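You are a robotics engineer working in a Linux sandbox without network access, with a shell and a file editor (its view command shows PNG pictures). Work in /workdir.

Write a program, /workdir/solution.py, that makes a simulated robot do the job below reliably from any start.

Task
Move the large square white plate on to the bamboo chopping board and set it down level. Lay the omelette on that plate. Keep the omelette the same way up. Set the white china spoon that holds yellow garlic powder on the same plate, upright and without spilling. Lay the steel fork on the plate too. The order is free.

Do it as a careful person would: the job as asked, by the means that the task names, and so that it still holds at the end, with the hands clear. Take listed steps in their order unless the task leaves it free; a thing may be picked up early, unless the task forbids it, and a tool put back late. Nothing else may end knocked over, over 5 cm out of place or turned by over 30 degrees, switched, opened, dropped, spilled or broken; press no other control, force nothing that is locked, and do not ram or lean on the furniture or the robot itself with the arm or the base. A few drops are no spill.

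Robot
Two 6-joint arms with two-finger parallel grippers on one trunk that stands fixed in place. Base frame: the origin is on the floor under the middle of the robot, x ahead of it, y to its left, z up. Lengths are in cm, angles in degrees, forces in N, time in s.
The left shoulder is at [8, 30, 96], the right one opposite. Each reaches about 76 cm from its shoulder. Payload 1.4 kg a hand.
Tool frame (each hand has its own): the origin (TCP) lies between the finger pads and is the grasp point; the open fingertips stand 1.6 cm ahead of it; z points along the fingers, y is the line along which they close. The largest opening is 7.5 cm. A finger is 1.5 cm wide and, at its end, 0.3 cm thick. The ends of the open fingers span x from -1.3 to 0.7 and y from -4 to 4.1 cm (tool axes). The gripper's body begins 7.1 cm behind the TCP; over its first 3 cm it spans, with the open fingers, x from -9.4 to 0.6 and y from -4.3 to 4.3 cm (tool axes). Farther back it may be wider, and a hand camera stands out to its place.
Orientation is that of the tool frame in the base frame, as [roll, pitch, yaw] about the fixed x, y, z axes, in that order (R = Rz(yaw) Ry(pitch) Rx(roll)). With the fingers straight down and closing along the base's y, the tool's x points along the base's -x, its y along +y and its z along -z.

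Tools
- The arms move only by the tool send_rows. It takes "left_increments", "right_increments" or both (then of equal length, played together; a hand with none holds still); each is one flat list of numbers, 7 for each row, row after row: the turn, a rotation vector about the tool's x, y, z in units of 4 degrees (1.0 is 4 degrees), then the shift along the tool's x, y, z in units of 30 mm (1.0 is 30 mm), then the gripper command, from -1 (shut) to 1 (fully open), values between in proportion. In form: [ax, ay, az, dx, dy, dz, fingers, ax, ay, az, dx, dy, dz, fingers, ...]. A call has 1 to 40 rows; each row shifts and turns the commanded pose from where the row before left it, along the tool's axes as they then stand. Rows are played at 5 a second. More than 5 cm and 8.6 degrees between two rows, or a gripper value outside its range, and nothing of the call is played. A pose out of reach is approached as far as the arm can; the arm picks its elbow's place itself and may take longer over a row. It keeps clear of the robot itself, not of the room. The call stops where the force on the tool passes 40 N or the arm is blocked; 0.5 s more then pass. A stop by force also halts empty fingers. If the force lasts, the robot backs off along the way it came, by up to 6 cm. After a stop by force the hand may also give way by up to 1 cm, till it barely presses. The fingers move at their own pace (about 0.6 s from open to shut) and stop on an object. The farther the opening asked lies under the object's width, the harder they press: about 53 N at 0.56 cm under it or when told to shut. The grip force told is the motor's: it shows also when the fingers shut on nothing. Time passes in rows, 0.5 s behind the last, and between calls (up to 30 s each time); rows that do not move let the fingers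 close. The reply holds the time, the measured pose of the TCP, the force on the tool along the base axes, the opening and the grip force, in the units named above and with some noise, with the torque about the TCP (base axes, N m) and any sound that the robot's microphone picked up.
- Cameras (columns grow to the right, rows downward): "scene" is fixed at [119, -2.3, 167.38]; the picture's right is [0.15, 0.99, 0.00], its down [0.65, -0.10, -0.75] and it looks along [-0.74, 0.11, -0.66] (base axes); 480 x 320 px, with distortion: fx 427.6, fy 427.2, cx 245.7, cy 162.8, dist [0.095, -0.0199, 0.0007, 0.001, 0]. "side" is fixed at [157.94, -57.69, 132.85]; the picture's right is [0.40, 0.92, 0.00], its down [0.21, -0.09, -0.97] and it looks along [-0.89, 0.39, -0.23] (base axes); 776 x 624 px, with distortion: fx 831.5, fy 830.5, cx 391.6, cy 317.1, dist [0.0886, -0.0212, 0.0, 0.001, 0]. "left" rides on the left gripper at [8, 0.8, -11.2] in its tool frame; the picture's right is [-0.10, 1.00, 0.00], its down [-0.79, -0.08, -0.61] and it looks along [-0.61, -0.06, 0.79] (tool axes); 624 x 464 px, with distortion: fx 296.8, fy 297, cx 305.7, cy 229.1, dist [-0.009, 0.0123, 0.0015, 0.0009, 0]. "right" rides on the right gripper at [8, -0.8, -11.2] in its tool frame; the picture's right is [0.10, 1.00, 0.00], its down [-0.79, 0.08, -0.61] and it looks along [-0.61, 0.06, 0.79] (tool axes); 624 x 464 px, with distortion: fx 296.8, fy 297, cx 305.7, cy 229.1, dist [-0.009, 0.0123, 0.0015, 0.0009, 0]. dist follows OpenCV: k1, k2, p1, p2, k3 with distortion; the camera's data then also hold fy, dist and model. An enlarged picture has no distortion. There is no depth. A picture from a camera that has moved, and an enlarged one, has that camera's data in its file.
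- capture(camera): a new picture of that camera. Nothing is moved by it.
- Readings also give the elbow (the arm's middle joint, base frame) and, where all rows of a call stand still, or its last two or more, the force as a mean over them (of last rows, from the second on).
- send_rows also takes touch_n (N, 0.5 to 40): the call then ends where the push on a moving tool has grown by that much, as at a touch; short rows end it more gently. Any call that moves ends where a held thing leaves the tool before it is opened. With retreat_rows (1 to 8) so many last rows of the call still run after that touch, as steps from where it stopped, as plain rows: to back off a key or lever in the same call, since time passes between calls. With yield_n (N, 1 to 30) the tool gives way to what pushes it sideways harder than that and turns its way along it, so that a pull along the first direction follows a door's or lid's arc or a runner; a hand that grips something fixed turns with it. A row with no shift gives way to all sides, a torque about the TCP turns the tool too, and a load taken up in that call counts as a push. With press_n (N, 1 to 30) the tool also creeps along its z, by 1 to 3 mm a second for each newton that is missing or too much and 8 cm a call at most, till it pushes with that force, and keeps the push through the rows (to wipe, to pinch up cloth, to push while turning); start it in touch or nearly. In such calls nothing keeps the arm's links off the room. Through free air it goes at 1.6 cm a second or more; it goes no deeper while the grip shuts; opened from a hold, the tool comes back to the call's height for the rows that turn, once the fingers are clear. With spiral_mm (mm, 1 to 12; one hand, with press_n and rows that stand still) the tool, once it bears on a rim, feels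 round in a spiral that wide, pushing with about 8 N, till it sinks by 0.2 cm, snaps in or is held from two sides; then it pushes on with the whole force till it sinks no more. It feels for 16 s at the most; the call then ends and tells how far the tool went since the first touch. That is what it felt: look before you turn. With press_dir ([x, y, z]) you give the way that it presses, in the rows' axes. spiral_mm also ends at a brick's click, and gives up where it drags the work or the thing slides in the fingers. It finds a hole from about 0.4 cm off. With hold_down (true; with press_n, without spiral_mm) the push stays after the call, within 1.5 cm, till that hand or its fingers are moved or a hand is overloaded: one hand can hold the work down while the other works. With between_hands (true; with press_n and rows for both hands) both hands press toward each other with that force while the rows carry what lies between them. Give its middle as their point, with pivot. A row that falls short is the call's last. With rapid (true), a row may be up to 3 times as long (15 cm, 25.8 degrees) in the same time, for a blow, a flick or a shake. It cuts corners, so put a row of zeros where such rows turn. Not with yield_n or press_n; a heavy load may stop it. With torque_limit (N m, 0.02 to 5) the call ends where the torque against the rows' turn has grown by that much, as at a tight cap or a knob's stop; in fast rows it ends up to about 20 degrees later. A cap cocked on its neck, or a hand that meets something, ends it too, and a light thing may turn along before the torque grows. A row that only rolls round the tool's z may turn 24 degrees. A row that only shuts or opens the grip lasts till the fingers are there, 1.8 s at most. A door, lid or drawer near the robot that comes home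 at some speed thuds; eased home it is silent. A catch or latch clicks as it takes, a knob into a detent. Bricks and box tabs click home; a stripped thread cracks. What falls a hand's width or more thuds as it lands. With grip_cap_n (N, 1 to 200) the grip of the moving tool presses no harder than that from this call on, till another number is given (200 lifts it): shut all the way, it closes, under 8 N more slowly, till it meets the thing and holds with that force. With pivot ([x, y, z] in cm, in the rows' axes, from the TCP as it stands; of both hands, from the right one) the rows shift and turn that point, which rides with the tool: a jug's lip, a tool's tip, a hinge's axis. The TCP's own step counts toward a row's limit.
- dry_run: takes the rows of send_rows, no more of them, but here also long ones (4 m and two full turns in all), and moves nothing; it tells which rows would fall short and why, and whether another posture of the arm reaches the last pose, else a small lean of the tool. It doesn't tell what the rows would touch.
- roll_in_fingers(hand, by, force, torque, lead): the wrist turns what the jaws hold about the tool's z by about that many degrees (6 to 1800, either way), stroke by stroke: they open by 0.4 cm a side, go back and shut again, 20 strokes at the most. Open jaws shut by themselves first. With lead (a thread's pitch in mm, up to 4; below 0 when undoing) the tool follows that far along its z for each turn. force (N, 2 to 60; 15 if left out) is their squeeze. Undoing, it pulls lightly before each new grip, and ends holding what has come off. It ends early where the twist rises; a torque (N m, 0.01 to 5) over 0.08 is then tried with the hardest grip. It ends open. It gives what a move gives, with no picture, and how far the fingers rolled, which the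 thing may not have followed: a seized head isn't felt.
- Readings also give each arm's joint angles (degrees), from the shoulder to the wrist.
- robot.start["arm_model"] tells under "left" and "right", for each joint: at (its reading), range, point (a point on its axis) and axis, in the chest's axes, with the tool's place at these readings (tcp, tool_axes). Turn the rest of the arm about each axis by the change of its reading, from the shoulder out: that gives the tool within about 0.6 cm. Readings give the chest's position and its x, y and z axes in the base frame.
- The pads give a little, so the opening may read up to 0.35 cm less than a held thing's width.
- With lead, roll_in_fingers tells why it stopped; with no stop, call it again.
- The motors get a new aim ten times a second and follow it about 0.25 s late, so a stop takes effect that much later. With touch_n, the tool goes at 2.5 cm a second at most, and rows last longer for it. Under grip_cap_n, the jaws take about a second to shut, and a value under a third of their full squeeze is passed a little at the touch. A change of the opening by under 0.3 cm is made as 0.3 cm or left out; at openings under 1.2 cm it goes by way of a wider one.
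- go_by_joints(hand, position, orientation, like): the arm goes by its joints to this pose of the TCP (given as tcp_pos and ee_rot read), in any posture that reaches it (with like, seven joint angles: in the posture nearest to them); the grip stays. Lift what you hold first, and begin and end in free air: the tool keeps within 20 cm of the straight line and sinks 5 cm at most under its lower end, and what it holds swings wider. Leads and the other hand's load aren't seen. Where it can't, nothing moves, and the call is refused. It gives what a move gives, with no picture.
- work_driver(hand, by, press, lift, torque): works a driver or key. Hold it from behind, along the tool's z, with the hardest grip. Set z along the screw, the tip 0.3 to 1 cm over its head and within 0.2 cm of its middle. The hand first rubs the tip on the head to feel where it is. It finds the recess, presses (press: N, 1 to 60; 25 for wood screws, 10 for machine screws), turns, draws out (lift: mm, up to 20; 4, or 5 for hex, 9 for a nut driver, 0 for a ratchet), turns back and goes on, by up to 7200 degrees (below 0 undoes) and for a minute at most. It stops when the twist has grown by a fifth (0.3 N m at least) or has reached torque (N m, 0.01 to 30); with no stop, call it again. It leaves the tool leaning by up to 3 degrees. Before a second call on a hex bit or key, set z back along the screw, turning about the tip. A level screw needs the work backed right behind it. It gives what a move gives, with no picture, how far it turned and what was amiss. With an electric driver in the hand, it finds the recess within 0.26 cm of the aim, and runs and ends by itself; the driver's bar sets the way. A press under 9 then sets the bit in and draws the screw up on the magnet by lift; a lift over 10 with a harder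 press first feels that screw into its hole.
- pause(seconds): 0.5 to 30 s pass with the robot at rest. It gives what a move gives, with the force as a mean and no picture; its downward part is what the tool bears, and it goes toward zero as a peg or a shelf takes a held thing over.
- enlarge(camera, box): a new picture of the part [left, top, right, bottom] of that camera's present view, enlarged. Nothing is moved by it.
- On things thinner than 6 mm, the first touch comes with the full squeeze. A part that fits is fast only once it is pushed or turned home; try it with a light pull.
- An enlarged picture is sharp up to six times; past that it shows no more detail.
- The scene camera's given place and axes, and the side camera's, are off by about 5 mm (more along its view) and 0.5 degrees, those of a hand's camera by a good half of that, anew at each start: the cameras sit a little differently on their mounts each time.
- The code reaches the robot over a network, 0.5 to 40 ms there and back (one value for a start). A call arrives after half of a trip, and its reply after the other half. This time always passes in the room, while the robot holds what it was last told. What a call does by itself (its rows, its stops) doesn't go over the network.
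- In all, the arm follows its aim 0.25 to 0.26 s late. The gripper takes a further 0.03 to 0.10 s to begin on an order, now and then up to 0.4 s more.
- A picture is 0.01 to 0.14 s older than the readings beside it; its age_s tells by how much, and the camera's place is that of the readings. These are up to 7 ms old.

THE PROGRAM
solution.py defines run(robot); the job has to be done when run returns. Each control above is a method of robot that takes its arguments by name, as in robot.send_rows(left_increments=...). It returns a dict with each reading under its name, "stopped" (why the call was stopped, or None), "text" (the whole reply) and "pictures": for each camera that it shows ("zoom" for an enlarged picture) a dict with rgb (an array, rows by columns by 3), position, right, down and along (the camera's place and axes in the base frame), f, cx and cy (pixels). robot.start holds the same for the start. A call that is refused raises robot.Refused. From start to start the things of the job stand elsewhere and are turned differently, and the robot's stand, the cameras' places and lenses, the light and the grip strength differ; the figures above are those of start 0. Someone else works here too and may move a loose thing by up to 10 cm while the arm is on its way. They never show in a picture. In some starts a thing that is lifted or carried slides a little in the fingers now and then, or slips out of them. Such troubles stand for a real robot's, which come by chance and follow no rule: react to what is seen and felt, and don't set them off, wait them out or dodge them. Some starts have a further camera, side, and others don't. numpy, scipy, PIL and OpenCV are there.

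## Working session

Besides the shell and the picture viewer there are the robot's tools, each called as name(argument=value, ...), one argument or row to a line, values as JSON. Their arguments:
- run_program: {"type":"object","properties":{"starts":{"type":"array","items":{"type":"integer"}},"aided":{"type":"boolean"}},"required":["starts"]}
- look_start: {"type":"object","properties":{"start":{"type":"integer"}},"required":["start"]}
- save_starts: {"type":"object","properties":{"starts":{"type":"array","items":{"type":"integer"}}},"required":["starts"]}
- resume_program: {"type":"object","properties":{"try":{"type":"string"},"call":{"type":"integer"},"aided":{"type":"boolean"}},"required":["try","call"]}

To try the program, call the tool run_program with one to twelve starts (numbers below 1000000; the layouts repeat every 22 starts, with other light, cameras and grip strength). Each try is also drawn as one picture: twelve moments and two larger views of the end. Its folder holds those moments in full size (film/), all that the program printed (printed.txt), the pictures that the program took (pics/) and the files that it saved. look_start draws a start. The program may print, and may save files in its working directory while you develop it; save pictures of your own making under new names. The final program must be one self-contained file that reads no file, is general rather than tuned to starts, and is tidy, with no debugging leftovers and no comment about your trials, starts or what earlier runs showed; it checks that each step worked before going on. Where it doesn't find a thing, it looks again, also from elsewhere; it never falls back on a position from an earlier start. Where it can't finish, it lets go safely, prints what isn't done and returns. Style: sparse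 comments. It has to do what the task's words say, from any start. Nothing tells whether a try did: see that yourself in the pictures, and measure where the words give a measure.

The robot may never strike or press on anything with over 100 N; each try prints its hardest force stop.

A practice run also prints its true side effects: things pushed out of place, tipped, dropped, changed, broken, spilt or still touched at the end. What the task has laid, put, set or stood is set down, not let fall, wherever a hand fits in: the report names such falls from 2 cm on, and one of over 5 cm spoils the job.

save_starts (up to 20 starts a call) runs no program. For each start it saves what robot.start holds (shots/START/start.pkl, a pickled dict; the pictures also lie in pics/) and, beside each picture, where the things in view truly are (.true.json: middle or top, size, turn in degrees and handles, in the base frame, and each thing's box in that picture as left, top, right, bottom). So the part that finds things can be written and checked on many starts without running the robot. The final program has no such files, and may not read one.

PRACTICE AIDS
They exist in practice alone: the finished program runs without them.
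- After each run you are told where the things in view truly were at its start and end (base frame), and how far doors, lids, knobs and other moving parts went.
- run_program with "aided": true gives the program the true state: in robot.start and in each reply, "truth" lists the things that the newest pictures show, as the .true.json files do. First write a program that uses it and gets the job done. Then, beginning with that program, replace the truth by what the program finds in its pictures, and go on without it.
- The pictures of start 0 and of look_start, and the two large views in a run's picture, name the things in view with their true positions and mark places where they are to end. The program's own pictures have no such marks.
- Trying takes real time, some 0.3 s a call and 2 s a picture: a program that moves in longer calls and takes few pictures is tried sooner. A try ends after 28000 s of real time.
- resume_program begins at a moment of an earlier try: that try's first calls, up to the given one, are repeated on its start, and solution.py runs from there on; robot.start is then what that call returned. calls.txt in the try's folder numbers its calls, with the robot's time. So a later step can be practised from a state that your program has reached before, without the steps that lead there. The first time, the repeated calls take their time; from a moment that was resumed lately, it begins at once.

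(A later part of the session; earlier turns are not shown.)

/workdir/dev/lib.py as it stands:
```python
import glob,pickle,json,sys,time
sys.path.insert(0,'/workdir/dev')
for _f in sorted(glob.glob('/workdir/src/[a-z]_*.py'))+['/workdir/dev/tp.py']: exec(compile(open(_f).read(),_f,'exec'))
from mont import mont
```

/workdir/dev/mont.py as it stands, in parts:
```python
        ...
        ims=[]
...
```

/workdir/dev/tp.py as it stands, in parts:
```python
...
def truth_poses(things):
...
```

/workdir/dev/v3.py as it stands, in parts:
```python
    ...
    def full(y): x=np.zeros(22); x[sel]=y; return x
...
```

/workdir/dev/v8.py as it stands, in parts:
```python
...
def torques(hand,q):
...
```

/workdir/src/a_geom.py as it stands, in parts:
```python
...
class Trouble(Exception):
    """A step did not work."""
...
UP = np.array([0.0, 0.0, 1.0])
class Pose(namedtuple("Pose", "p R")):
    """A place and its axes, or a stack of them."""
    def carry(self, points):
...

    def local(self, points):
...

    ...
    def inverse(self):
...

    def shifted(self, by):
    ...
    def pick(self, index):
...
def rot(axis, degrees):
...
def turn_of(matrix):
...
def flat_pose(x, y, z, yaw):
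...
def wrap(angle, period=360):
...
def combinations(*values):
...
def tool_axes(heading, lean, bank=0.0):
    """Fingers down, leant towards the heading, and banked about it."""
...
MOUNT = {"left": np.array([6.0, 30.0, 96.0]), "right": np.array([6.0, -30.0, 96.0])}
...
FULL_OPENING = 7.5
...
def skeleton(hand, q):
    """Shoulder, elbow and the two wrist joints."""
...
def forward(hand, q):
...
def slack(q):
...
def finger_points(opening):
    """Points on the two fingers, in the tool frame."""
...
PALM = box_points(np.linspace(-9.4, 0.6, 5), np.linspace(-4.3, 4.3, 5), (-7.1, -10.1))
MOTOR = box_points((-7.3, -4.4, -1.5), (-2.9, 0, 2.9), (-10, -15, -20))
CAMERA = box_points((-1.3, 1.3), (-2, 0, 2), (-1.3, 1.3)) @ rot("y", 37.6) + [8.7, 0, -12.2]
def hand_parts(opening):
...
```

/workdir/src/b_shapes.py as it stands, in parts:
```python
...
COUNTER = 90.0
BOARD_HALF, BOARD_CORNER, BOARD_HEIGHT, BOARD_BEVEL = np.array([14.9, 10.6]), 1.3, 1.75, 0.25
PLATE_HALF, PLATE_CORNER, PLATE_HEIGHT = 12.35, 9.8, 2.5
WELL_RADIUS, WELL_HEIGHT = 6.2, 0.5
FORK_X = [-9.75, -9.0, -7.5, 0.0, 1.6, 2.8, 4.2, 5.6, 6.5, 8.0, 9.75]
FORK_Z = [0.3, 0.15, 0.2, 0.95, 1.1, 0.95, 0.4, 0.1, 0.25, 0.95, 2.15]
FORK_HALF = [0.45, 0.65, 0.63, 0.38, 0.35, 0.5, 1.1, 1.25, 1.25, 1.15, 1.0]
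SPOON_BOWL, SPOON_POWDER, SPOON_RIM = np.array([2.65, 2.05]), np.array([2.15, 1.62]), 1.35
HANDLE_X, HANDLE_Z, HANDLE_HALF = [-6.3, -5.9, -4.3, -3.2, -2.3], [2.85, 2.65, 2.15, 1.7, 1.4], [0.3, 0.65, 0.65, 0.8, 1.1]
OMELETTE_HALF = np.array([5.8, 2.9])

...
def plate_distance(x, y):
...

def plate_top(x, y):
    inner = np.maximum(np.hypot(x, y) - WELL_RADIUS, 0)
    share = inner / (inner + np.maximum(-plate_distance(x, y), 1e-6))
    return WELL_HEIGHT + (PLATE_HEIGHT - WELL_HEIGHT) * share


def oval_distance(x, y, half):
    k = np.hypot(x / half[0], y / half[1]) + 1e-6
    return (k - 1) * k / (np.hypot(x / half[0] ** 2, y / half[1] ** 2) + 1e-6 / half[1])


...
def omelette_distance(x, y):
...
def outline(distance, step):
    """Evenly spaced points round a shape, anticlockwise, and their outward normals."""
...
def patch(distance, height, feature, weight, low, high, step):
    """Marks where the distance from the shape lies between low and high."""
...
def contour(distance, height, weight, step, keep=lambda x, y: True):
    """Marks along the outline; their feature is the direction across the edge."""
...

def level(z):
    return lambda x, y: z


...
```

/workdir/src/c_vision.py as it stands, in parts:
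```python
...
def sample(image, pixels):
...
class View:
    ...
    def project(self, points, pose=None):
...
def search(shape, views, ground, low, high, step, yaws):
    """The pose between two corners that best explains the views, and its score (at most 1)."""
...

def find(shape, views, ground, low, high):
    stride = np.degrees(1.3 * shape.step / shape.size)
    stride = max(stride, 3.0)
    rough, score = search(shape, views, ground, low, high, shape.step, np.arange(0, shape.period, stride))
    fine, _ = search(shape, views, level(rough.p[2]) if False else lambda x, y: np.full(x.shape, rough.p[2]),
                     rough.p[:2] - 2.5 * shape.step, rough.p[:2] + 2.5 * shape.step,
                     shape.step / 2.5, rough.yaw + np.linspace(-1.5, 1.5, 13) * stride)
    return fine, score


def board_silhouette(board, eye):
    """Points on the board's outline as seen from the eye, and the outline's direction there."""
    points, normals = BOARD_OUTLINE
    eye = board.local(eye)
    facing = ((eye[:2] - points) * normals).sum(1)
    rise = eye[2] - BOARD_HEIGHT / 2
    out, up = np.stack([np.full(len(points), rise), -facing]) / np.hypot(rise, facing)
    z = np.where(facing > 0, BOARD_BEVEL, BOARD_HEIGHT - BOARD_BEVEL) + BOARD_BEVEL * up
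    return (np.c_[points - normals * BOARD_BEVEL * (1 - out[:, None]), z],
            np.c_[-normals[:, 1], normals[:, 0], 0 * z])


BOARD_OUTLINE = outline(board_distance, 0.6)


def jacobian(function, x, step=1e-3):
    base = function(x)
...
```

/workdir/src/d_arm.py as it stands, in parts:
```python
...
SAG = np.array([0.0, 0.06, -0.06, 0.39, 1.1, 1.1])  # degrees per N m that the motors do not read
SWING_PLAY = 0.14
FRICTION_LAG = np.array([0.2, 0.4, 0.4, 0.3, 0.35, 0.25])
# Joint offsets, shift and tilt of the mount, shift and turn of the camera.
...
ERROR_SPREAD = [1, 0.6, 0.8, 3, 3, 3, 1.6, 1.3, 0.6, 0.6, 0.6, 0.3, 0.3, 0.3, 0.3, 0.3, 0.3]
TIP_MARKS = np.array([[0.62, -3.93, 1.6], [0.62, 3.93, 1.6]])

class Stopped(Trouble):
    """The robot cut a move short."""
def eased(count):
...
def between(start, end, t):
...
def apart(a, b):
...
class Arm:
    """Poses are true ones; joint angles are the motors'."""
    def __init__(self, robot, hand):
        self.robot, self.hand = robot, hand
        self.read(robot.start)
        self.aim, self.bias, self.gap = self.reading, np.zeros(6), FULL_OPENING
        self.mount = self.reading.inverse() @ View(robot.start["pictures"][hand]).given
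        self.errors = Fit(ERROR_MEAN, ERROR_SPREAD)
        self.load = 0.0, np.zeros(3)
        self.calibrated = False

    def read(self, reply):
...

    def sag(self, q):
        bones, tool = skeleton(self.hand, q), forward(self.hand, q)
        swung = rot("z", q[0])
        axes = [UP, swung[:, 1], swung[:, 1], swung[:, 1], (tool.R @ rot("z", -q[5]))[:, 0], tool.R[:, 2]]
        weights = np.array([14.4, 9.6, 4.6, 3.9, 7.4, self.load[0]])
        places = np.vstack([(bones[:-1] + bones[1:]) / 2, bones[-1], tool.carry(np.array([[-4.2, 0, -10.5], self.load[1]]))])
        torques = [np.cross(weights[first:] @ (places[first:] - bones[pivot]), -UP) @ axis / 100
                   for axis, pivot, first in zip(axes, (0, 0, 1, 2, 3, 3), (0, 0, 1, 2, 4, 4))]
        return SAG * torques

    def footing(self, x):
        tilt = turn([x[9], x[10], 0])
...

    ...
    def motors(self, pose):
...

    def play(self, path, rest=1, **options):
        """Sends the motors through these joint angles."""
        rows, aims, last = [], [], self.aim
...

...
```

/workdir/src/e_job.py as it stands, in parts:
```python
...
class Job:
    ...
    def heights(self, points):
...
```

View /workdir/viz/a.png

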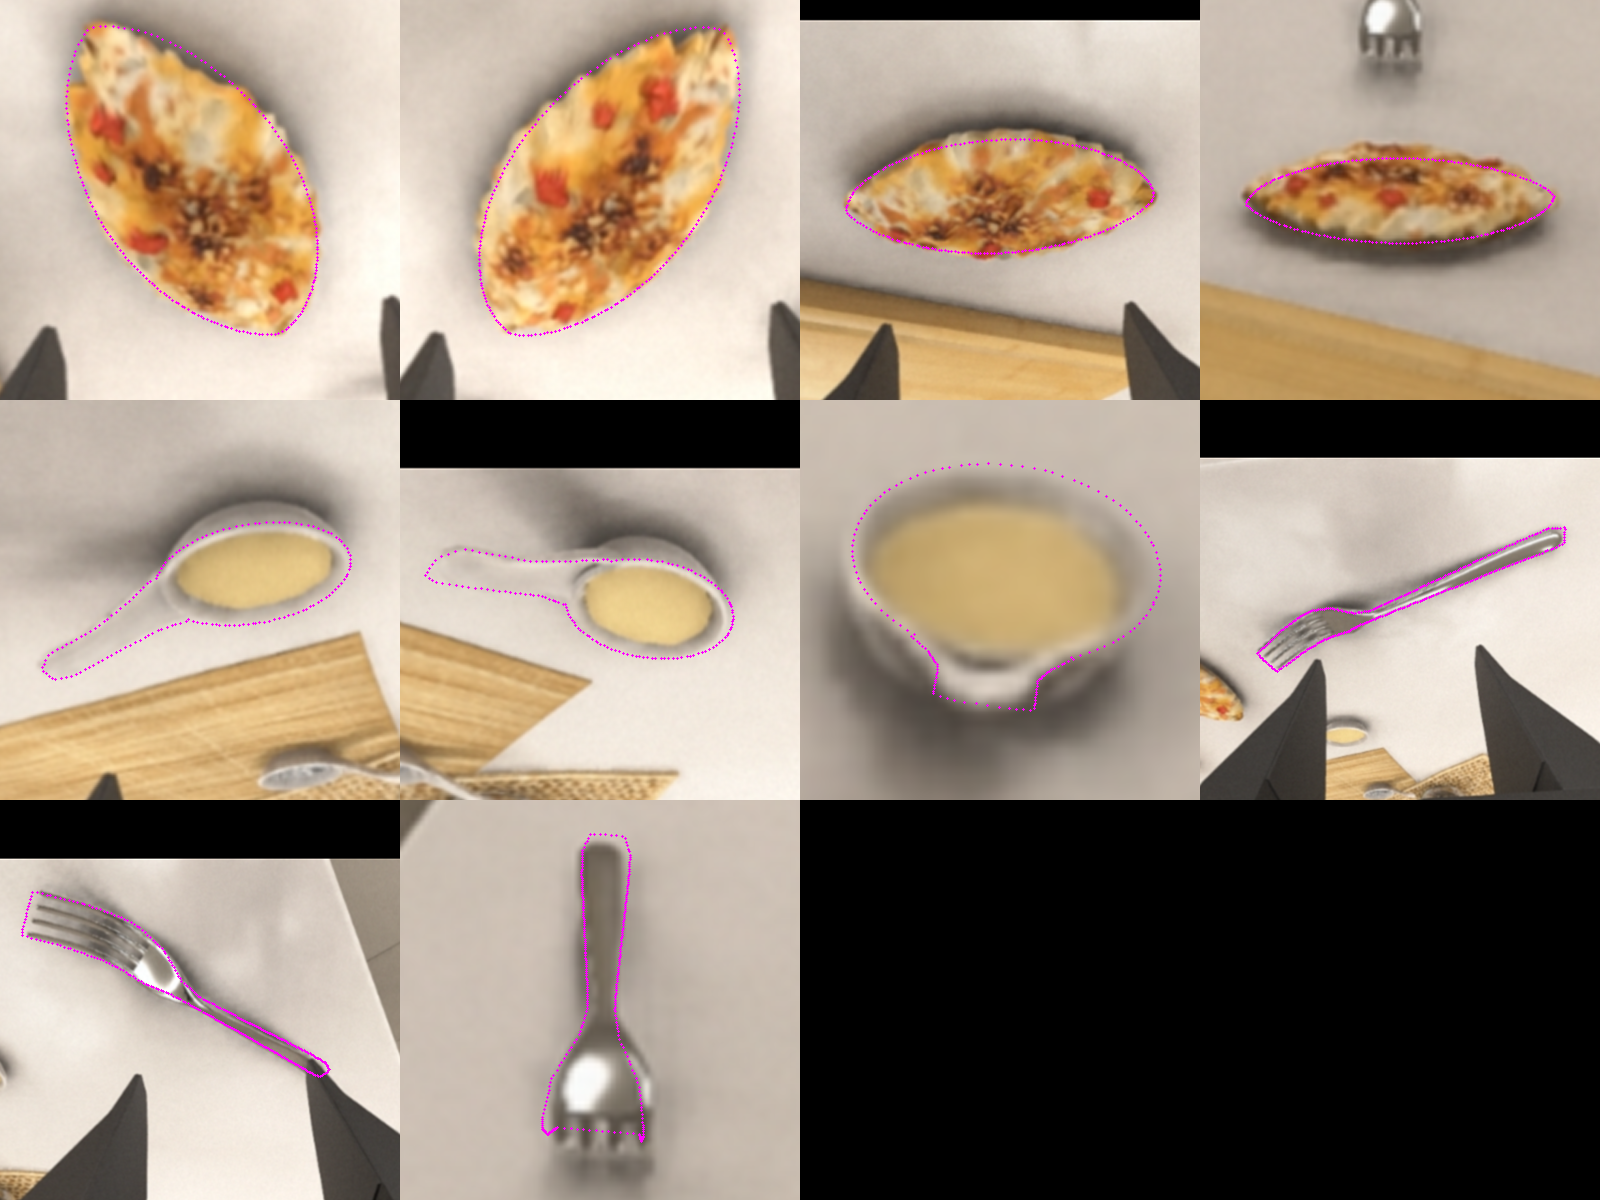

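```bash
cd /workdir; python3 - <<'E'
import re
s=open('src/b_shapes.py').read()
s=s.replace('''PLATE_HALF, PLATE_CORNER, PLATE_HEIGHT = 12.35, 9.8, 2.5
WELL_RADIUS, WELL_HEIGHT = 6.2, 0.5
''','''SCALE_REACH, SCALE_HEIGHT = 13.5, 1.8
PLATE_HALF, PLATE_CORNER, PLATE_HEIGHT, PLATE_FOOT = 12.35, 9.8, 2.6, 7.2
''')
s=s.replace('''SPOON_BOWL, SPOON_POWDER, SPOON_RIM = np.array([2.65, 2.05]), np.array([2.15, 1.62]), 1.35
HANDLE_X, HANDLE_Z, HANDLE_HALF = [-6.3, -5.9, -4.3, -3.2, -2.3], [2.85, 2.65, 2.15, 1.7, 1.4], [0.3, 0.65, 0.65, 0.8, 1.1]
''','''SPOON_BOWL, SPOON_POWDER = np.array([2.65, 2.05]), np.array([2.15, 1.62])
HANDLE_X = [-6.3, -5.9, -4.3, -3.2, -2.3]
HANDLE_Z = [2.85, 2.65, 2.15, 1.7, 1.4]
HANDLE_HALF = [0.3, 0.65, 0.65, 0.8, 1.1]
''')
a=s.index('def plate_top'); b=s.index('def oval_distance')
s=s[:a]+'''def plate_profile(radii, heights, edge):
    """Round as far as the last radius, and from there straight to the edge."""
    def height(x, y):
        rim = np.maximum(np.hypot(x, y) - radii[-1], 0)
        share = rim / (rim + np.maximum(-plate_distance(x, y), 1e-6))
        return np.interp(np.hypot(x, y), radii, heights) + (edge - heights[-1]) * share

    return height


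plate_top = plate_profile([6.4, 8.4], [1.0, 1.75], PLATE_HEIGHT)
plate_bottom = plate_profile([PLATE_FOOT, 7.4, 8.7], [0, 0.7, 1.42], 2.25)


def scale_distance(x, y):
    return np.maximum(np.abs(x), np.abs(y)) - SCALE_REACH


'''+s[b:]
a=s.index('def level(z)')
s=s[:a]+'''def underside(distance, bottom, step):
    axis = np.arange(-round(18 / step), round(18 / step) + 1) * step
    x, y = combinations(axis, axis)
    x, y = np.vstack([outline(distance, step)[0], np.c_[x, y][distance(x, y) < 0]]).T
    return np.c_[x, y, bottom(x, y)]


def level(z):
    return lambda x, y: np.full(np.shape(x), z)


def spoon_top(x, y):
    return np.interp(x, HANDLE_X, HANDLE_Z)


def spoon_bottom(x, y):
    return np.clip(1.1 + 1.2 * oval_distance(x, y, SPOON_BOWL), 0, spoon_top(x, y) - 0.4)


def fork_top(x, y):
    return np.interp(x, FORK_X, FORK_Z)


def powder_distance(x, y):
    return oval_distance(x, y, SPOON_POWDER)


# A mark is (x, y, z, what is to be seen there, weight); the weights' sizes add up to one.
Shape = namedtuple("Shape", "name distance top feet marks period step size sure", defaults=[None] * 6)

SCALE = Shape("scale", scale_distance, level(SCALE_HEIGHT))
BOARD = Shape("board", board_distance, level(BOARD_HEIGHT), underside(board_distance, level(0.0), 6),
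              patch(board_distance, level(1.0), "yellow", 0.15, -20, -3, 3.0)
              + patch(board_distance, level(1.0), "yellow", 0.35, -1.7, 0, 1.5)
              + patch(board_distance, level(1.0), "yellow", -0.5, 0.5, 2.2, 1.5),
              period=180, step=0.6, size=18.3, sure=0.5)
PLATE = Shape("plate", plate_distance, plate_top, underside(plate_distance, plate_bottom, 2.3),
              contour(plate_distance, level(PLATE_HEIGHT - 0.15), 1.0, 0.6),
              period=90, step=0.25, size=13.9, sure=0.4)
OMELETTE = Shape("omelette", omelette_distance, level(2.3),
                 underside(omelette_distance, lambda x, y: np.maximum(0.6 + 0.6 * omelette_distance(x, y), 0), 1.0),
                 patch(omelette_distance, level(1.2), "yellow", 0.35, -1.0, 0, 0.5)
                 + patch(omelette_distance, level(1.2), "toasted", 0.3, -9, -0.7, 0.8)
                 + patch(omelette_distance, level(1.2), "yellow", -0.35, 0.1, 1.1, 0.5),
                 period=180, step=0.3, size=5.8, sure=0.4)
SPOON = Shape("spoon", spoon_distance, spoon_top, underside(spoon_distance, spoon_bottom, 0.8),
              patch(powder_distance, level(1.1), "yellow", 0.25, -9, 0, 0.4)
              + patch(powder_distance, level(1.1), "toasted", -0.1, -9, -0.5, 0.6)
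              + patch(powder_distance, level(1.1), "yellow", -0.25, 0.1, 0.7, 0.4)
              + contour(spoon_distance, spoon_top, 0.15, 0.4, lambda x, y: x > -2.3)
              + contour(spoon_distance, spoon_top, 0.25, 0.3, lambda x, y: x <= -2.3),
              period=360, step=0.2, size=6.4, sure=0.5)
FORK = Shape("fork", fork_distance, fork_top, underside(fork_distance, lambda x, y: fork_top(x, y) - 0.13, 0.8),
             patch(fork_distance, fork_top, "steel", 0.4, -9, 0, 0.45)
             + patch(fork_distance, fork_top, "steel", -0.3, 0.45, 1.1, 0.6)
             + contour(fork_distance, fork_top, 0.3, 0.5),
             period=360, step=0.25, size=9.8, sure=0.4)
SHAPES = {shape.name: shape for shape in (SCALE, BOARD, PLATE, OMELETTE, SPOON, FORK)}
BOARD_OUTLINE, PLATE_OUTLINE = outline(board_distance, 0.6), outline(plate_distance, 0.6)
'''
open('src/b_shapes.py','w').write(s)

s=open('src/c_vision.py').read()
a=s.index('def find('); b=s.index('def board_silhouette')
s=s[:a]+'''def find(shape, views, ground, low, high):
    """The pose, and how well the part of the shape that is in view matches."""
    stride = max(np.degrees(1.3 * shape.step / shape.size), 3.0)
    pose, _ = search(shape, views, ground, low, high, shape.step, np.arange(0, shape.period, stride))
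    pose, score = search(shape, views, level(pose.p[2] - gaps(pose.carry(shape.feet), ground).min()),
                         pose.p[:2] - 3 * shape.step, pose.p[:2] + 3 * shape.step,
                         shape.step / 2.5, pose.yaw + np.linspace(-1.5, 1.5, 13) * stride)
    marks = pose.carry(np.array([mark[:3] for mark in shape.marks]))
    seen = np.max([sample(view.free, view.project(marks)[None])[0] for view in views], 0)
    return pose, score / max(seen @ np.abs([mark[4] for mark in shape.marks]), 0.5)


def gaps(points, ground):
    return points[..., 2] - ground(points[..., 0], points[..., 1])


'''+s[b:]
s=s.replace('''BOARD_OUTLINE = outline(board_distance, 0.6)


''','')
open('src/c_vision.py','w').write(s)

s=open('src/d_arm.py').read()
a=s.index('    def play(')
s=s[:a]+'''    def rows(self, aims):
        steps = [a.inverse() @ b for a, b in zip([self.aim] + aims, aims)]
        fingers = 2 * self.gap / FULL_OPENING - 1
        return {self.hand + "_increments":
                [float(v) for step in steps for v in (*turn_of(step.R) / 4, *step.p / 3, fingers)]}

    def can_follow(self, path):
        aims = [forward(self.hand, path[k]) for k in np.unique(np.linspace(0, len(path) - 1, 30).astype(int))]
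        try:
            return "every row is in reach" in self.robot.dry_run(**self.rows(aims))["text"]
        except self.robot.Refused:
            return False

    def play(self, path, rest=1, **options):
        """Sends the motors through these joint angles."""
        aims = [self.aim]
        for q in path:
            start, goal = aims[-1], forward(self.hand, q)
            distance, angle = apart(start, goal)
            count = int(max(distance / 4.5, angle / 8)) + 1
            aims += [between(start, goal, (k + 1) / count) for k in range(count)]
        aims = aims[1:] + aims[-1:] * rest
        while aims:
            now, aims = aims[:40], aims[40:]
            self.read(self.robot.send_rows(**self.rows(now), **options))
            self.aim = now[-1]
            if self.reply["stopped"] or "out of reach" in self.reply["text"]:
                self.aim, self.bias = self.reading, np.zeros(6)
                raise Stopped(self.reply["stopped"] or "out of reach")

    def follow(self, path, free=True, **options):
        """Like play, but ahead of the joints' friction and lag, which it learns in free air."""
        path = np.array(path)
        moving = np.clip((path - np.vstack([[self.q] * 3, path])[:len(path)]) / 0.2, -1, 1)
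        self.play([q + FRICTION_LAG * m + self.bias + self.droop(q) for q, m in zip(path, moving)], **options)
        if free:
            self.bias = np.clip(self.bias + 0.8 * np.abs(moving[-1]) * (path[-1] - self.q), -4, 4)

    def trace(self, poses, **options):
        path = np.array([self.motors(pose) for pose in poses])
        if slack(path).min() < min(slack(self.q), 0) - 0.5:
            raise Trouble("the way is out of reach")
        self.follow(path, **options)

    def glide(self, goal, pace=1.5, **options):
        """Straight to the goal, at about pace cm a row."""
        start = self.pose
        distance, angle = apart(start, goal)
        self.trace([between(start, goal, t) for t in eased(int(max(distance, angle / 2.5) / pace) + 2)], **options)

    def settle(self, goal, within=0.15, tries=3):
        for _ in range(tries):
            distance, angle = apart(self.pose, goal)
            if distance < within and angle < 8 * within:
                break
            self.follow([self.motors(goal)])

    def grip(self, gap, force=None, rest=1):
        self.gap = float(np.clip(gap, 0, FULL_OPENING))
        self.play([], rest, **({"grip_cap_n": force} if force else {}))
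'''
a=s.index('    def sag('); b=s.index('    def footing')
s=s[:a]+'''    def torques(self, q, own):
        bones, tool = skeleton(self.hand, q), forward(self.hand, q)
        swung = rot("z", q[0])
        axes = [UP, swung[:, 1], swung[:, 1], swung[:, 1], (tool.R @ rot("z", -q[5]))[:, 0], tool.R[:, 2]]
        weights = np.r_[own * LINK_WEIGHTS, self.load[0]]
        places = np.vstack([(bones[:-1] + bones[1:]) / 2, bones[-1], tool.carry(np.array([HAND_MIDDLE, self.load[1]]))])
        return np.array([np.cross(weights[first:] @ (places[first:] - bones[pivot]), -UP) @ axis / 100
                         for axis, pivot, first in zip(axes, (0, 0, 1, 2, 3, 3), (0, 0, 1, 2, 4, 4))])

    def sag(self, q):
        return SAG * self.torques(q, 1)

    def droop(self, q):
        return -GIVE * self.torques(q, 0)

'''+s[b:]
s=s.replace('''SWING_PLAY = 0.14
''','''GIVE = np.array([0.7, 0.7, 0.7, 1.5, 1.5, 1.5])  # and those that they do read
LINK_WEIGHTS, HAND_MIDDLE = np.array([14.4, 9.6, 4.6, 3.9, 7.4]), [-4.2, 0, -10.5]
SWING_PLAY = 0.14
''')
s=s.replace('FRICTION_LAG = np.array([0.2, 0.4, 0.4, 0.3, 0.35, 0.25])','FRICTION_LAG = np.array([0.17, 0.3, 0.3, 0.25, 0.25, 0.2])')
s=s.replace("self.load = 0.0, np.zeros(3)","self.load = NO_LOAD").replace("TIP_MARKS = ","NO_LOAD = 0.0, np.zeros(3)\nTIP_MARKS = ")
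open('src/d_arm.py','w').write(s)
E
rm src/e_job.py
cat > src/e_room.py <<'E'


# ---------------------------------------------------------------- what stands where

AREA = np.array([30.0, -50.0]), np.array([72.0, 65.0])
SUPPORTS = "scale", "board", "plate"


class Room(dict):
    """The things' poses by name."""

    def only(self, *names):
        return Room({name: pose for name, pose in self.items() if name in names})

    def without(self, *names):
        return self.only(*(set(self) - set(names)))

    def height(self, x, y, margin=0.0):
        top = np.full(np.shape(x), COUNTER)
        for name, pose in self.items():
            u, v, _ = np.moveaxis(pose.local(np.stack([x, y, top], -1)), -1, 0)
            over = SHAPES[name].distance(u, v) < margin
            top = np.maximum(top, over * (pose.p[2] + SHAPES[name].top(u, v)))
        return top

    def headroom(self, points, margin=0.0):
        """How far each set of points can sink."""
        return gaps(points, lambda x, y: self.height(x, y, margin)).min(-1)

    def clearance(self, points):
        """How near each set of points comes to a thing."""
        near = np.full(points.shape[:-2], 9.0)
        for name, pose in self.items():
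            u, v, w = np.moveaxis(pose.local(points), -1, 0)
            near = np.minimum(near, np.maximum(SHAPES[name].distance(u, v), w - SHAPES[name].top(u, v)).min(-1))
        return near

    def body(self, name):
        shape = SHAPES[name]
        top = np.c_[shape.feet[:, :2] * 1.05, shape.top(*shape.feet[:, :2].T) + 0.2]
        return self[name].carry(np.vstack([shape.feet, top]))

    def way_across(self, points, start, end, height, pace):
        """Level poses that keep the points that high over everything between two places."""
        swing = wrap(end.yaw - start.yaw)
        length = max(np.linalg.norm(end.p - start.p), abs(swing) / 4, 1.0)
        t = np.r_[0, eased(int(1.5 * length / pace) + 2)]
        x, y, _ = (start.p + t[:, None] * (end.p - start.p)).T
        need = height - self.headroom(flat_pose(x, y, 0, start.yaw + t * swing).carry(points), 1.2)
        z = (need - 0.8 * length * np.abs(t[:, None] - t)).max(1)
        return flat_pose(x, y, z, start.yaw + t * swing)


# ---------------------------------------------------------------- choosing holds and places

Grip = namedtuple("Grip", "stations skews height width opening force widths slot")
GRIPS = {"omelette": Grip((-1, 0, 1), range(-20, 21, 10), 1.2, 5.7, 7.5, 4, (4.0, 6.8), (0, -3.2)),
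         "spoon": Grip((0,), range(-40, 41, 10), 1.3, 4.1, 6.0, 12, (3.2, 5.4), (0.5, 3.0)),
         "fork": Grip((-2, -0.5, 1), (-10, 0, 10), 0.9, 0.8, 2.6, 25, (0.25, 1.6), (0.5, 7.1))}
PINCH = np.array([-0.25, 0.0, 0.7])
TIP_GAP, RELEASE = 0.2, 0.9
RIM_OPENING, RIM_PINCH, RIM_DEPTH = 1.7, np.array([-0.9, 0.0, 0.0]), 1.4
PLATE_WEIGHT, PLATE_LIFT = 5.5, 1.7

# The hold is the tool's pose in the thing's frame, the place the thing's pose at the end.
Plan = namedtuple("Plan", "merit arm hold place")


def backed(pose, back, up=0.0):
    return pose.shifted(up * UP - back * pose.R[..., 2])


def hover(pose):
    return backed(pose, 3.0, 3.0)


def hand_points(opening):
    return np.vstack(hand_parts(opening))


def enough(value, least, plenty):
    """Nought when there is plenty, -1 at the least that will do, and hopeless below it."""
    return np.where(value < least, -np.inf, -(np.maximum(plenty - value, 0) / (plenty - least)) ** 2)


def ease_of_reach(arm, *stacks):
    return enough(np.min([arm.room(poses) for poses in stacks], 0), 2.5, 14)


def rim_holds():
    side, aside, slant, flip = combinations((0, 90, 180, 270), (-12, 0, 12), range(-45, 46, 15), (-1, 1))
    out = rot("z", side + aside)[..., 0]
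    radii = np.arange(10, 15, 0.02)
    edge = radii[np.abs(plate_distance(*(out[:, :2].T[..., None] * radii))).argmin(1)]
    x, y, _ = (out * (edge - RIM_DEPTH)[:, None]).T

    def middle(x, y):
        return (plate_top(x, y) + plate_bottom(x, y)) / 2

    normal = np.c_[middle(x - 0.5, y) - middle(x + 0.5, y), middle(x, y - 0.5) - middle(x, y + 0.5), 0 * x + 1]
    normal /= np.linalg.norm(normal, axis=1, keepdims=True)
    across = np.cross(out, normal)
    across /= np.linalg.norm(across, axis=1, keepdims=True)
    R = np.stack([across, normal, np.cross(across, normal)], -1)
    R = np.where((R[..., 2] * out).sum(1)[:, None, None] > 0, R @ rot("y", 180), R) @ rot("y", slant) @ rot("z", 90 - 90 * flip)
    return Pose(np.c_[x, y, middle(x, y)] - R @ RIM_PINCH, R), -0.5 * (slant / 45) ** 2 - 0.1 * np.abs(aside) / 12


def plate_plans(room, arm):
    """Ways to pinch the plate's rim and set it on the board, the best first."""
    def merit(tools, room):
        parts = [backed(tools, back).carry(part) for back in (0, 2, 4.5) for part in hand_parts(RIM_OPENING)]
        fingers = np.min([room.without("plate").headroom(p, 0.5) for k, p in enumerate(parts) if k % 5 < 2], 0)
        body = np.min([room.headroom(p, 1.0) for k, p in enumerate(parts) if k % 5 >= 2], 0)
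        return (enough(fingers, 0.1, 0.7) + enough(body, 0.5, 1.5)
                + ease_of_reach(arm, tools, backed(tools, 4.5), backed(tools, 0, 3), backed(tools, 4.5, 6)))

    plate, board = room["plate"], room["board"]
    away = (plate.p - board.p) * [1, 1, 0]
    middle = board.p + 1.2 * away / np.linalg.norm(away) + BOARD_HEIGHT * UP
    holds, taking = rim_holds()
    taking = taking + merit(plate @ holds, room)
    holds, taking = holds.pick(np.isfinite(taking)), taking[np.isfinite(taking)]
    plans = []
    for swing in range(-45, 46, 15) if len(taking) else ():
        place = flat_pose(*middle, plate.yaw + swing)
        total = taking + merit(place @ holds, Room(room, plate=place)) - 0.3 * abs(swing) / 45
        plans += [Plan(total[k], arm, holds.pick(k), place) for k in np.flatnonzero(np.isfinite(total))]
    return sorted(plans, key=lambda plan: -plan.merit)


def top_holds(room, arm, name):
    """Ways to take a thing from above, the best first."""
    grip, thing = GRIPS[name], room[name]
    station, skew, flip, lean, bank = combinations(grip.stations, grip.skews, (0, 180), range(0, 46, 5),
                                                   (-16, -8, 0, 8, 16))
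    R = tool_axes(skew + flip, lean, bank)
    tools = thing @ Pose(np.c_[station, 0 * skew, 0 * skew] - R @ PINCH, R)
    ground = room.only(*SUPPORTS) if thing.p[2] > COUNTER + 0.1 else Room()
    tools = tools.shifted((TIP_GAP - ground.headroom(tools.carry(np.vstack(finger_points(grip.opening)))))[:, None] * UP)
    bite = thing.p[2] + grip.height - np.max([tools.carry(f)[..., 2].min(1) for f in finger_points(grip.width)], 0)
    merit = (ease_of_reach(arm, tools, hover(tools), backed(tools, 0, 3)) + enough(bite, 0.25, 0.8)
             - 0.8 * (skew / 40) ** 2 - 0.3 * (lean / 45) ** 2 - 0.02 * np.abs(bank) - 0.05 * np.abs(station))
    tools, merit = tools.pick(np.isfinite(merit)), merit[np.isfinite(merit)]
    others = room.without(*ground)
    clear = np.minimum(others.clearance(tools.carry(np.vstack(finger_points(grip.opening)))),
                       room.clearance(tools.carry(np.vstack([PALM, MOTOR, CAMERA]))) - 0.5)
    merit = merit + 2 * enough(clear, 0.0, 0.8)
    return [(merit[k], thing.inverse() @ tools.pick(k)) for k in np.argsort(-merit) if np.isfinite(merit[k])]


def best_place(room, arm, name, hold):
    """Where on the plate the thing goes best, held like this: side by side, pointing away from the arm."""
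    grip, shape, plate = GRIPS[name], SHAPES[name], room["plate"]
    bearing = np.degrees(np.arctan2(*(plate.p - MOUNT["left"])[1::-1]))
    ahead, aside, swing = combinations((-1, 0, 1), (-1.2, -0.6, 0, 0.6, 1.2), range(-30, 31, 10))
    flip = 180 * (hold.R[0, 0] > 0)
    places = flat_pose(*plate.p, bearing) @ flat_pose(ahead + grip.slot[0] * (-1 if flip else 1),
                                                      aside + grip.slot[1], 0, swing + flip)
    dish, others = room.only("plate"), room.without(name, *SUPPORTS)
    places = places.shifted(-dish.headroom(places.carry(shape.feet))[:, None] * UP)
    fingers = hold.carry(np.vstack(finger_points(grip.width + RELEASE)))
    body = hold.carry(np.vstack([PALM, MOTOR, CAMERA]))
    drop = np.maximum(0.05 - dish.headroom(places.carry(fingers)), 0)
    places = places.shifted(drop[:, None] * UP)
    tools, feet = places @ hold, places.carry(shape.feet)
    overhang = plate_distance(*np.moveaxis(plate.local(feet), -1, 0)[:2]).max(1)
    merit = (ease_of_reach(arm, tools, hover(tools), backed(tools, 0, 3.5)) + enough(-drop, -1.0, 0)
             + 1.5 * enough(others.clearance(places.carry(fingers)), 0.0, 0.6)
             + 1.5 * enough(others.clearance(feet * [1, 1, 0]), 0.15, 1.0)
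             + enough(room.without(name).clearance(places.carry(body)), 0.4, 1.2) + enough(-overhang, -1.5, 0.3)
             - 0.1 * np.abs(ahead) - 0.4 * np.abs(aside) - 0.8 * (swing / 30) ** 2)
    return merit.max(), places.pick(merit.argmax())


def laying_plan(room, arm, name):
    best = None
    for merit, hold in top_holds(room, arm, name)[:80]:
        if best and merit < best.merit:
            break
        more, place = best_place(room, arm, name, hold)
        if np.isfinite(more) and (best is None or merit + more > best.merit):
            best = Plan(merit + more, arm, hold, place)
    return best
E
cat > dev/p2.py <<'E'
from lib import *
class Fake:
    def __init__(s,st): s.start=st
for s in map(int,sys.argv[1:]) if sys.argv[1:] else range(22):
    st=pickle.load(open(f'shots/{s}/start.pkl','rb'))
    things={}
    for f in glob.glob(f'shots/{s}/pics/*.true.json'):
        d=json.load(open(f))
        for t in (d if isinstance(d,list) else d.get('things',d)): things[t['name']]=t
    room=Room(truth_poses(list(things.values()))); room['scale']=flat_pose(*room['plate'].p[:2],90,0)
    arms={h:Arm(Fake(st),h) for h in MOUNT}
    t=time.time(); out=f'{s:2d} '
    for h,a in arms.items():
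        ps=plate_plans(room,a)
        if ps:
            p=ps[0]; g=room['plate']@p.hold
            out+=f"{h[0]} n={len(ps)} m={p.merit:.2f} dir={np.degrees(np.arctan2(*(g.p-room['plate'].p)[1::-1])):.0f} hd={np.degrees(np.arctan2(g.R[1,2],g.R[0,2])):.0f} sw={wrap(p.place.yaw-room['plate'].yaw):.0f} q={a.motors(g).round()} {a.motors(p.place@p.hold).round()} | "
            best=p
    print(out,round(time.time()-t,1)); room['plate']=best.place
    for n in GRIPS:
        if n not in room: continue
        t=time.time(); p=laying_plan(room,arms['left'],n)
        if p is None: print('     ',n,'NONE',room[n].p,room[n].yaw); continue
        g=room[n]@p.hold; R=p.hold.R
        print(f"      {n:8s} m={p.merit:.2f} at {room[n].p[:2]} {room[n].yaw:.0f} skew={wrap(np.degrees(np.arctan2(R[1,1],R[0,1]))-90,180):.0f} lean={np.degrees(np.arcsin(-R[2,0])):.0f} bank={np.degrees(np.arcsin(R[2,1])):.0f} room={arms['left'].room(g):.0f},{arms['left'].room(p.place@p.hold):.0f} place={p.place.p-room['plate'].p} {p.place.yaw:.0f}",round(time.time()-t,1))
        room[n]=p.place
E
python3 dev/p2.py
```

```text
 0 l n=18 m=-0.17 dir=175 hd=-0 sw=0 q=[-70.  44.  89. -10. -66.  58.] [-54.  11. 151. -51. -52.  72.] | r n=22 m=-0.17 dir=-175 hd=-0 sw=0 q=[ 52.  11. 150. -52.  50. -73.] [ 71.  43.  90.  -9.  67. -56.] |  0.2
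      omelette m=-0.06 at [46.5 33. ] 23 skew=0 lean=20 bank=0 room=41,29 place=[-1.25 -2.95  1.  ] -23 0.1
      spoon    m=-0.86 at [57.59 32.17] 100 skew=20 lean=45 bank=0 room=30,68 place=[0.94 3.51 1.  ] 147 0.1
      fork     m=-0.29 at [35.4 42.6] 83 skew=0 lean=25 bank=0 room=37,32 place=[3.23 6.34 2.31] -23 0.7
 1 l n=17 m=-0.49 dir=163 hd=-12 sw=15 q=[-67.  56.  70. -16. -52.  71.] [-58.  29. 120. -35. -58.  67.] | r n=40 m=-0.28 dir=-175 hd=-0 sw=0 q=[ 28.   9. 157. -63.  27. -83.] [ 59.  32. 115. -33.  57. -68.] |  0.2
      omelette m=-0.18 at [51.5 23. ] 23 skew=0 lean=35 bank=0 room=54,37 place=[-1.62 -2.76  1.  ] -30 0.1
      spoon    m=-0.57 at [58.1  30.66] 113 skew=10 lean=40 bank=0 room=31,50 place=[1.39 3.36 1.  ] 150 0.1
      fork     m=-0.44 at [41.5 28.7] -78 skew=0 lean=30 bank=0 room=25,30 place=[3.16 6.38 2.48] -30 0.7
 2 l n=18 m=-0.17 dir=175 hd=-0 sw=0 q=[-70.  44.  89. -10. -66.  58.] [-54.  11. 151. -51. -52.  72.] | r n=22 m=-0.17 dir=-175 hd=-0 sw=0 q=[ 52.  11. 150. -52.  50. -73.] [ 71.  43.  90.  -9.  67. -56.] |  0.2
      omelette m=-0.06 at [46.5 33. ] 23 skew=0 lean=20 bank=0 room=41,29 place=[-1.25 -2.95  1.  ] -23 0.0
      spoon    m=-0.62 at [54.01 43.3 ] 93 skew=-20 lean=35 bank=0 room=30,50 place=[1.86 3.12 1.  ] -23 0.1
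      fork     m=-0.18 at [38.3 38.6] -132 skew=0 lean=20 bank=0 room=42,27 place=[2.3  6.73 2.35] 157 0.2
 3 l n=35 m=-0.17 dir=175 hd=-0 sw=0 q=[-62.  40. 100. -24. -59.  67.] [-39.  12. 152. -59. -37.  79.] | r n=27 m=-0.17 dir=-175 hd=-0 sw=0 q=[ 51.  23. 134. -47.  49. -74.] [ 67.  57.  65.  -2.  64. -61.] |  0.2
      omelette m=-0.09 at [51.5 38. ] 23 skew=0 lean=25 bank=0 room=44,33 place=[-0.85 -3.09  1.  ] -15 0.1
      spoon    m=-1.55 at [62.  38.1] -90 skew=-30 lean=35 bank=-8 room=27,35 place=[0.31 3.03 1.  ] 165 0.0
      fork     m=-0.16 at [43. 42.] -90 skew=0 lean=25 bank=0 room=27,29 place=[1.4  6.98 2.31] 165 0.0
 4 l n=35 m=-0.17 dir=175 hd=-0 sw=0 q=[-62.  40. 100. -24. -59.  67.] [-39.  12. 152. -59. -37.  79.] | r n=27 m=-0.17 dir=-175 hd=-0 sw=0 q=[ 51.  23. 134. -47.  49. -74.] [ 67.  57.  65.  -2.  64. -61.] |  0.2
      omelette m=-0.09 at [51.5 38. ] 23 skew=0 lean=25 bank=0 room=44,33 place=[-0.85 -3.09  1.  ] -15 0.1
      spoon    m=-1.57 at [61.68 48.89] 97 skew=-40 lean=45 bank=0 room=33,50 place=[1.28 2.76 1.  ] -15 0.0
      fork     m=-0.31 at [46.  55.9] -74 skew=-10 lean=35 bank=0 room=28,46 place=[1.4  6.98 2.31] 165 0.0
 5 l n=18 m=-0.17 dir=175 hd=-0 sw=0 q=[-70.  44.  89. -10. -66.  58.] [-54.  11. 151. -51. -52.  72.] | r n=22 m=-0.17 dir=-175 hd=-0 sw=0 q=[ 52.  11. 150. -52.  50. -73.] [ 71.  43.  90.  -9.  67. -56.] |  0.1
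      omelette m=-0.12 at [46.5 33. ] 23 skew=0 lean=20 bank=0 room=41,30 place=[-1.25 -2.95  1.06] -23 0.0
      spoon    m=-0.30 at [49.53 42.72] 47 skew=0 lean=20 bank=0 room=33,28 place=[1.86 3.12 1.  ] -23 0.2
      fork     m=-0.18 at [35. 41.] -90 skew=0 lean=20 bank=0 room=30,27 place=[2.3  6.73 2.35] 157 0.2
 6 l n=18 m=-0.17 dir=175 hd=-0 sw=0 q=[-70.  44.  89. -10. -66.  58.] [-54.  11. 151. -51. -52.  72.] | r n=22 m=-0.17 dir=-175 hd=-0 sw=0 q=[ 52.  11. 150. -52.  50. -73.] [ 71.  43.  90.  -9.  67. -56.] |  0.2
      omelette m=-0.06 at [46.5 33. ] 23 skew=0 lean=20 bank=0 room=41,29 place=[-1.25 -2.95  1.  ] -23 0.0
      spoon    m=-0.67 at [55.1 37. ] -90 skew=-30 lean=30 bank=0 room=30,34 place=[0.71 2.96 1.  ] 147 0.0
      fork     m=-0.25 at [43.9 44.9] 70 skew=0 lean=25 bank=0 room=38,35 place=[2.3  6.73 2.43] -23 0.2
 7 l n=18 m=-0.17 dir=175 hd=-0 sw=0 q=[-70.  44.  89. -10. -66.  58.] [-54.  11. 151. -51. -52.  72.] | r n=22 m=-0.17 dir=-175 hd=-0 sw=0 q=[ 52.  11. 150. -52.  50. -73.] [ 71.  43.  90.  -9.  67. -56.] |  0.2
      omelette m=-0.19 at [46.5 33. ] 23 skew=0 lean=20 bank=0 room=41,30 place=[-1.25 -2.95  1.06] -23 0.0
      spoon    m=-0.80 at [50.81 28.35] -136 skew=20 lean=25 bank=0 room=23,37 place=[0.94 3.51 1.  ] 157 0.1
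      fork     m=-0.25 at [41.3 41.4] 177 skew=0 lean=25 bank=0 room=48,31 place=[2.3  6.73 2.35] 157 0.3
 8 l n=18 m=-0.17 dir=175 hd=-0 sw=0 q=[-70.  44.  89. -10. -66.  58.] [-54.  11. 151. -51. -52.  72.] | r n=22 m=-0.17 dir=-175 hd=-0 sw=0 q=[ 52.  11. 150. -52.  50. -73.] [ 71.  43.  90.  -9.  67. -56.] |  0.2
      omelette m=-0.06 at [46.5 33. ] 23 skew=0 lean=20 bank=0 room=41,29 place=[-1.25 -2.95  1.  ] -23 0.0
      spoon    m=-0.37 at [56.67 35.33] -45 skew=0 lean=30 bank=0 room=28,46 place=[1.86 3.12 1.  ] -23 0.1
      fork     m=-0.18 at [36.4 38.3] -98 skew=0 lean=20 bank=0 room=31,27 place=[2.3  6.73 2.35] 157 0.2
 9 l n=18 m=-0.17 dir=175 hd=-0 sw=0 q=[-70.  44.  89. -10. -66.  58.] [-54.  11. 151. -51. -52.  72.] | r n=22 m=-0.17 dir=-175 hd=-0 sw=0 q=[ 52.  11. 150. -52.  50. -73.] [ 71.  43.  90.  -9.  67. -56.] |  0.2
      omelette m=-0.06 at [46.5 33. ] 23 skew=0 lean=20 bank=0 room=41,29 place=[-1.25 -2.95  1.  ] -23 0.0
      spoon    m=-0.31 at [54.6  43.06] 178 skew=0 lean=20 bank=0 room=27,29 place=[0.94 3.51 1.  ] 157 0.1
      fork     m=-0.35 at [42.7 47.6] -74 skew=-10 lean=25 bank=0 room=27,30 place=[2.3  6.73 2.35] 157 0.1
10 l n=18 m=-0.17 dir=175 hd=-0 sw=0 q=[-70.  44.  89. -10. -66.  58.] [-54.  11. 151. -51. -52.  72.] | r n=22 m=-0.17 dir=-175 hd=-0 sw=0 q=[ 52.  11. 150. -52.  50. -73.] [ 71.  43.  90.  -9.  67. -56.] |  0.2
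      omelette m=-0.06 at [46.5 33. ] 23 skew=0 lean=20 bank=0 room=41,29 place=[-1.25 -2.95  1.  ] -23 0.0
      spoon    m=-0.33 at [56.42 40.81] 38 skew=0 lean=25 bank=0 room=32,37 place=[1.86 3.12 1.  ] -23 0.1
      fork     m=-0.25 at [37.5 43.9] 83 skew=0 lean=25 bank=0 room=36,35 place=[2.3  6.73 2.43] -23 0.4
11 l n=18 m=-0.17 dir=175 hd=-0 sw=0 q=[-70.  44.  89. -10. -66.  58.] [-54.  11. 151. -51. -52.  72.] | r n=22 m=-0.17 dir=-175 hd=-0 sw=0 q=[ 52.  11. 150. -52.  50. -73.] [ 71.  43.  90.  -9.  67. -56.] |  0.2
      omelette m=-0.06 at [46.5 33. ] 23 skew=0 lean=20 bank=0 room=41,29 place=[-1.25 -2.95  1.  ] -23 0.0
      spoon    m=-0.70 at [52.86 28.32] -143 skew=20 lean=25 bank=0 room=24,37 place=[0.94 3.51 1.  ] 157 0.0
      fork     m=-0.29 at [39.8 44.7] 51 skew=0 lean=25 bank=0 room=47,32 place=[3.23 6.34 2.31] -23 0.5
12 l n=17 m=-0.49 dir=163 hd=-12 sw=15 q=[-72.  52.  77. -16. -57.  68.] [-64.  25. 125. -31. -64.  61.] | r n=15 m=-0.65 dir=173 hd=-12 sw=15 q=[ 44.   8. 156. -52.  54. -72.] [ 65.  26. 125. -36.  60. -67.] |  0.1
      omelette m=-0.09 at [46.5 23. ] 23 skew=0 lean=25 bank=0 room=44,30 place=[-1.75 -2.68  1.  ] -33 0.1
      spoon    m=-0.33 at [55.13 19.89] -170 skew=0 lean=25 bank=0 room=36,31 place=[1.55 3.29 1.  ] 147 0.1
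      fork     m=-0.38 at [43.2 34.4] 64 skew=0 lean=30 bank=0 room=39,32 place=[4.31 5.67 2.38] -33 0.5
13 l n=18 m=-0.17 dir=175 hd=-0 sw=0 q=[-70.  44.  89. -10. -66.  58.] [-54.  11. 151. -51. -52.  72.] | r n=22 m=-0.17 dir=-175 hd=-0 sw=0 q=[ 52.  11. 150. -52.  50. -73.] [ 71.  43.  90.  -9.  67. -56.] |  0.1
      omelette m=-0.06 at [46.5 33. ] 23 skew=0 lean=20 bank=0 room=41,29 place=[-1.25 -2.95  1.  ] -23 0.0
      spoon    m=-0.30 at [49.   42.48] -153 skew=0 lean=20 bank=0 room=37,29 place=[0.94 3.51 1.  ] 157 0.2
      fork     m=-0.25 at [37.2 40. ] -97 skew=0 lean=25 bank=0 room=35,31 place=[2.3  6.73 2.35] 157 0.4
14 l n=18 m=-0.17 dir=175 hd=-0 sw=0 q=[-70.  44.  89. -10. -66.  58.] [-54.  11. 151. -51. -52.  72.] | r n=22 m=-0.17 dir=-175 hd=-0 sw=0 q=[ 52.  11. 150. -52.  50. -73.] [ 71.  43.  90.  -9.  67. -56.] |  0.2
      omelette m=-0.06 at [46.5 33. ] 23 skew=0 lean=20 bank=0 room=41,29 place=[-1.25 -2.95  1.  ] -23 0.0
      spoon    m=-0.33 at [53.59 42.08] -128 skew=0 lean=25 bank=0 room=32,38 place=[0.94 3.51 1.  ] 157 0.1
      fork     m=-0.29 at [39.5 36.7] 61 skew=0 lean=25 bank=0 room=41,32 place=[3.23 6.34 2.31] -23 0.6
15 l n=18 m=-0.17 dir=175 hd=-0 sw=0 q=[-70.  44.  89. -10. -66.  58.] [-54.  11. 151. -51. -52.  72.] | r n=22 m=-0.17 dir=-175 hd=-0 sw=0 q=[ 52.  11. 150. -52.  50. -73.] [ 71.  43.  90.  -9.  67. -56.] |  0.2
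      omelette m=-0.06 at [46.5 33. ] 23 skew=0 lean=20 bank=0 room=41,29 place=[-1.25 -2.95  1.  ] -23 0.1
      spoon    m=-0.37 at [58.17 42.57] 45 skew=0 lean=30 bank=0 room=34,46 place=[1.86 3.12 1.  ] -23 0.2
      fork     m=-0.25 at [41.1 46.8] 69 skew=0 lean=25 bank=0 room=41,35 place=[2.3  6.73 2.43] -23 0.4
16 l n=18 m=-0.17 dir=175 hd=-0 sw=0 q=[-70.  44.  89. -10. -66.  58.] [-54.  11. 151. -51. -52.  72.] | r n=22 m=-0.17 dir=-175 hd=-0 sw=0 q=[ 52.  11. 150. -52.  50. -73.] [ 71.  43.  90.  -9.  67. -56.] |  0.2
      omelette m=-0.06 at [46.5 33. ] 23 skew=0 lean=20 bank=0 room=41,29 place=[-1.25 -2.95  1.  ] -23 0.0
      spoon    m=-0.41 at [56.38 40.4 ] -117 skew=0 lean=30 bank=0 room=26,47 place=[0.94 3.51 1.  ] 157 0.1
      fork     m=-0.25 at [43.  48.3] -107 skew=0 lean=25 bank=0 room=38,31 place=[2.3  6.73 2.35] 157 0.2
17 l n=35 m=-0.17 dir=175 hd=-0 sw=0 q=[-62.  40. 100. -24. -59.  67.] [-39.  12. 152. -59. -37.  79.] | r n=27 m=-0.17 dir=-175 hd=-0 sw=0 q=[ 51.  23. 134. -47.  49. -74.] [ 67.  57.  65.  -2.  64. -61.] |  0.2
      omelette m=-0.09 at [51.5 38. ] 23 skew=0 lean=25 bank=0 room=44,33 place=[-0.85 -3.09  1.  ] -15 0.1
      spoon    m=-0.33 at [54.56 46.07] -156 skew=0 lean=25 bank=0 room=37,34 place=[0.47 3.6  1.  ] 165 0.1
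      fork     m=-0.25 at [42.8 50.3] -95 skew=0 lean=25 bank=0 room=32,31 place=[1.4  6.98 2.31] 165 0.2
18 l n=18 m=-0.17 dir=175 hd=-0 sw=0 q=[-70.  44.  89. -10. -66.  58.] [-54.  11. 151. -51. -52.  72.] | r n=22 m=-0.17 dir=-175 hd=-0 sw=0 q=[ 52.  11. 150. -52.  50. -73.] [ 71.  43.  90.  -9.  67. -56.] |  0.2
      omelette m=-0.06 at [46.5 33. ] 23 skew=0 lean=20 bank=0 room=41,29 place=[-1.25 -2.95  1.  ] -23 0.0
      spoon    m=-0.76 at [57.91 30.3 ] -93 skew=-30 lean=35 bank=0 room=27,40 place=[0.71 2.96 1.  ] 147 0.0
      fork     m=-0.18 at [37.9 46.8] -90 skew=0 lean=25 bank=0 room=34,34 place=[2.3  6.73 2.35] 157 0.1
19 l n=18 m=-0.17 dir=175 hd=-0 sw=0 q=[-70.  44.  89. -10. -66.  58.] [-54.  11. 151. -51. -52.  72.] | r n=22 m=-0.17 dir=-175 hd=-0 sw=0 q=[ 52.  11. 150. -52.  50. -73.] [ 71.  43.  90.  -9.  67. -56.] |  0.2
      omelette m=-0.06 at [46.5 33. ] 23 skew=0 lean=20 bank=0 room=41,29 place=[-1.25 -2.95  1.  ] -23 0.0
      spoon    m=-0.30 at [53.04 29.07] 168 skew=0 lean=20 bank=0 room=34,29 place=[0.94 3.51 1.  ] 157 0.2
      fork     m=-0.25 at [43.4 39.2] -180 skew=0 lean=25 bank=0 room=49,31 place=[2.3  6.73 2.35] 157 0.3
20 l n=18 m=-0.17 dir=175 hd=-0 sw=0 q=[-70.  44.  89. -10. -66.  58.] [-54.  11. 151. -51. -52.  72.] | r n=22 m=-0.17 dir=-175 hd=-0 sw=0 q=[ 52.  11. 150. -52.  50. -73.] [ 71.  43.  90.  -9.  67. -56.] |  0.2
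      omelette m=-0.06 at [46.5 33. ] 23 skew=0 lean=20 bank=0 room=41,29 place=[-1.25 -2.95  1.  ] -23 0.0
      spoon    m=-0.30 at [54.79 31.02] -147 skew=0 lean=20 bank=0 room=27,29 place=[0.94 3.51 1.  ] 157 0.1
      fork     m=-0.29 at [44.8 45.5] 12 skew=0 lean=25 bank=0 room=47,32 place=[3.23 6.34 2.31] -23 0.3
21 l n=20 m=-0.17 dir=175 hd=-0 sw=0 q=[-72.  55.  69.   2. -68.  55.] [-59.  17. 141. -44. -57.  69.] | r n=18 m=-0.25 dir=-175 hd=-0 sw=0 q=[ 44.   6. 159. -58.  43. -77.] [ 68.  35. 106. -20.  65. -59.] |  0.2
      omelette m=-0.09 at [46.5 28. ] 23 skew=0 lean=25 bank=0 room=46,35 place=[-1.52 -2.82  1.  ] -28 0.1
      spoon    m=-0.99 at [57.  28.1] -90 skew=30 lean=35 bank=0 room=27,42 place=[2.15 2.93 1.  ] -18 0.0
      fork     m=-0.38 at [38. 32.] -90 skew=-10 lean=25 bank=0 room=27,31 place=[2.93 6.49 2.36] 152 0.7
```

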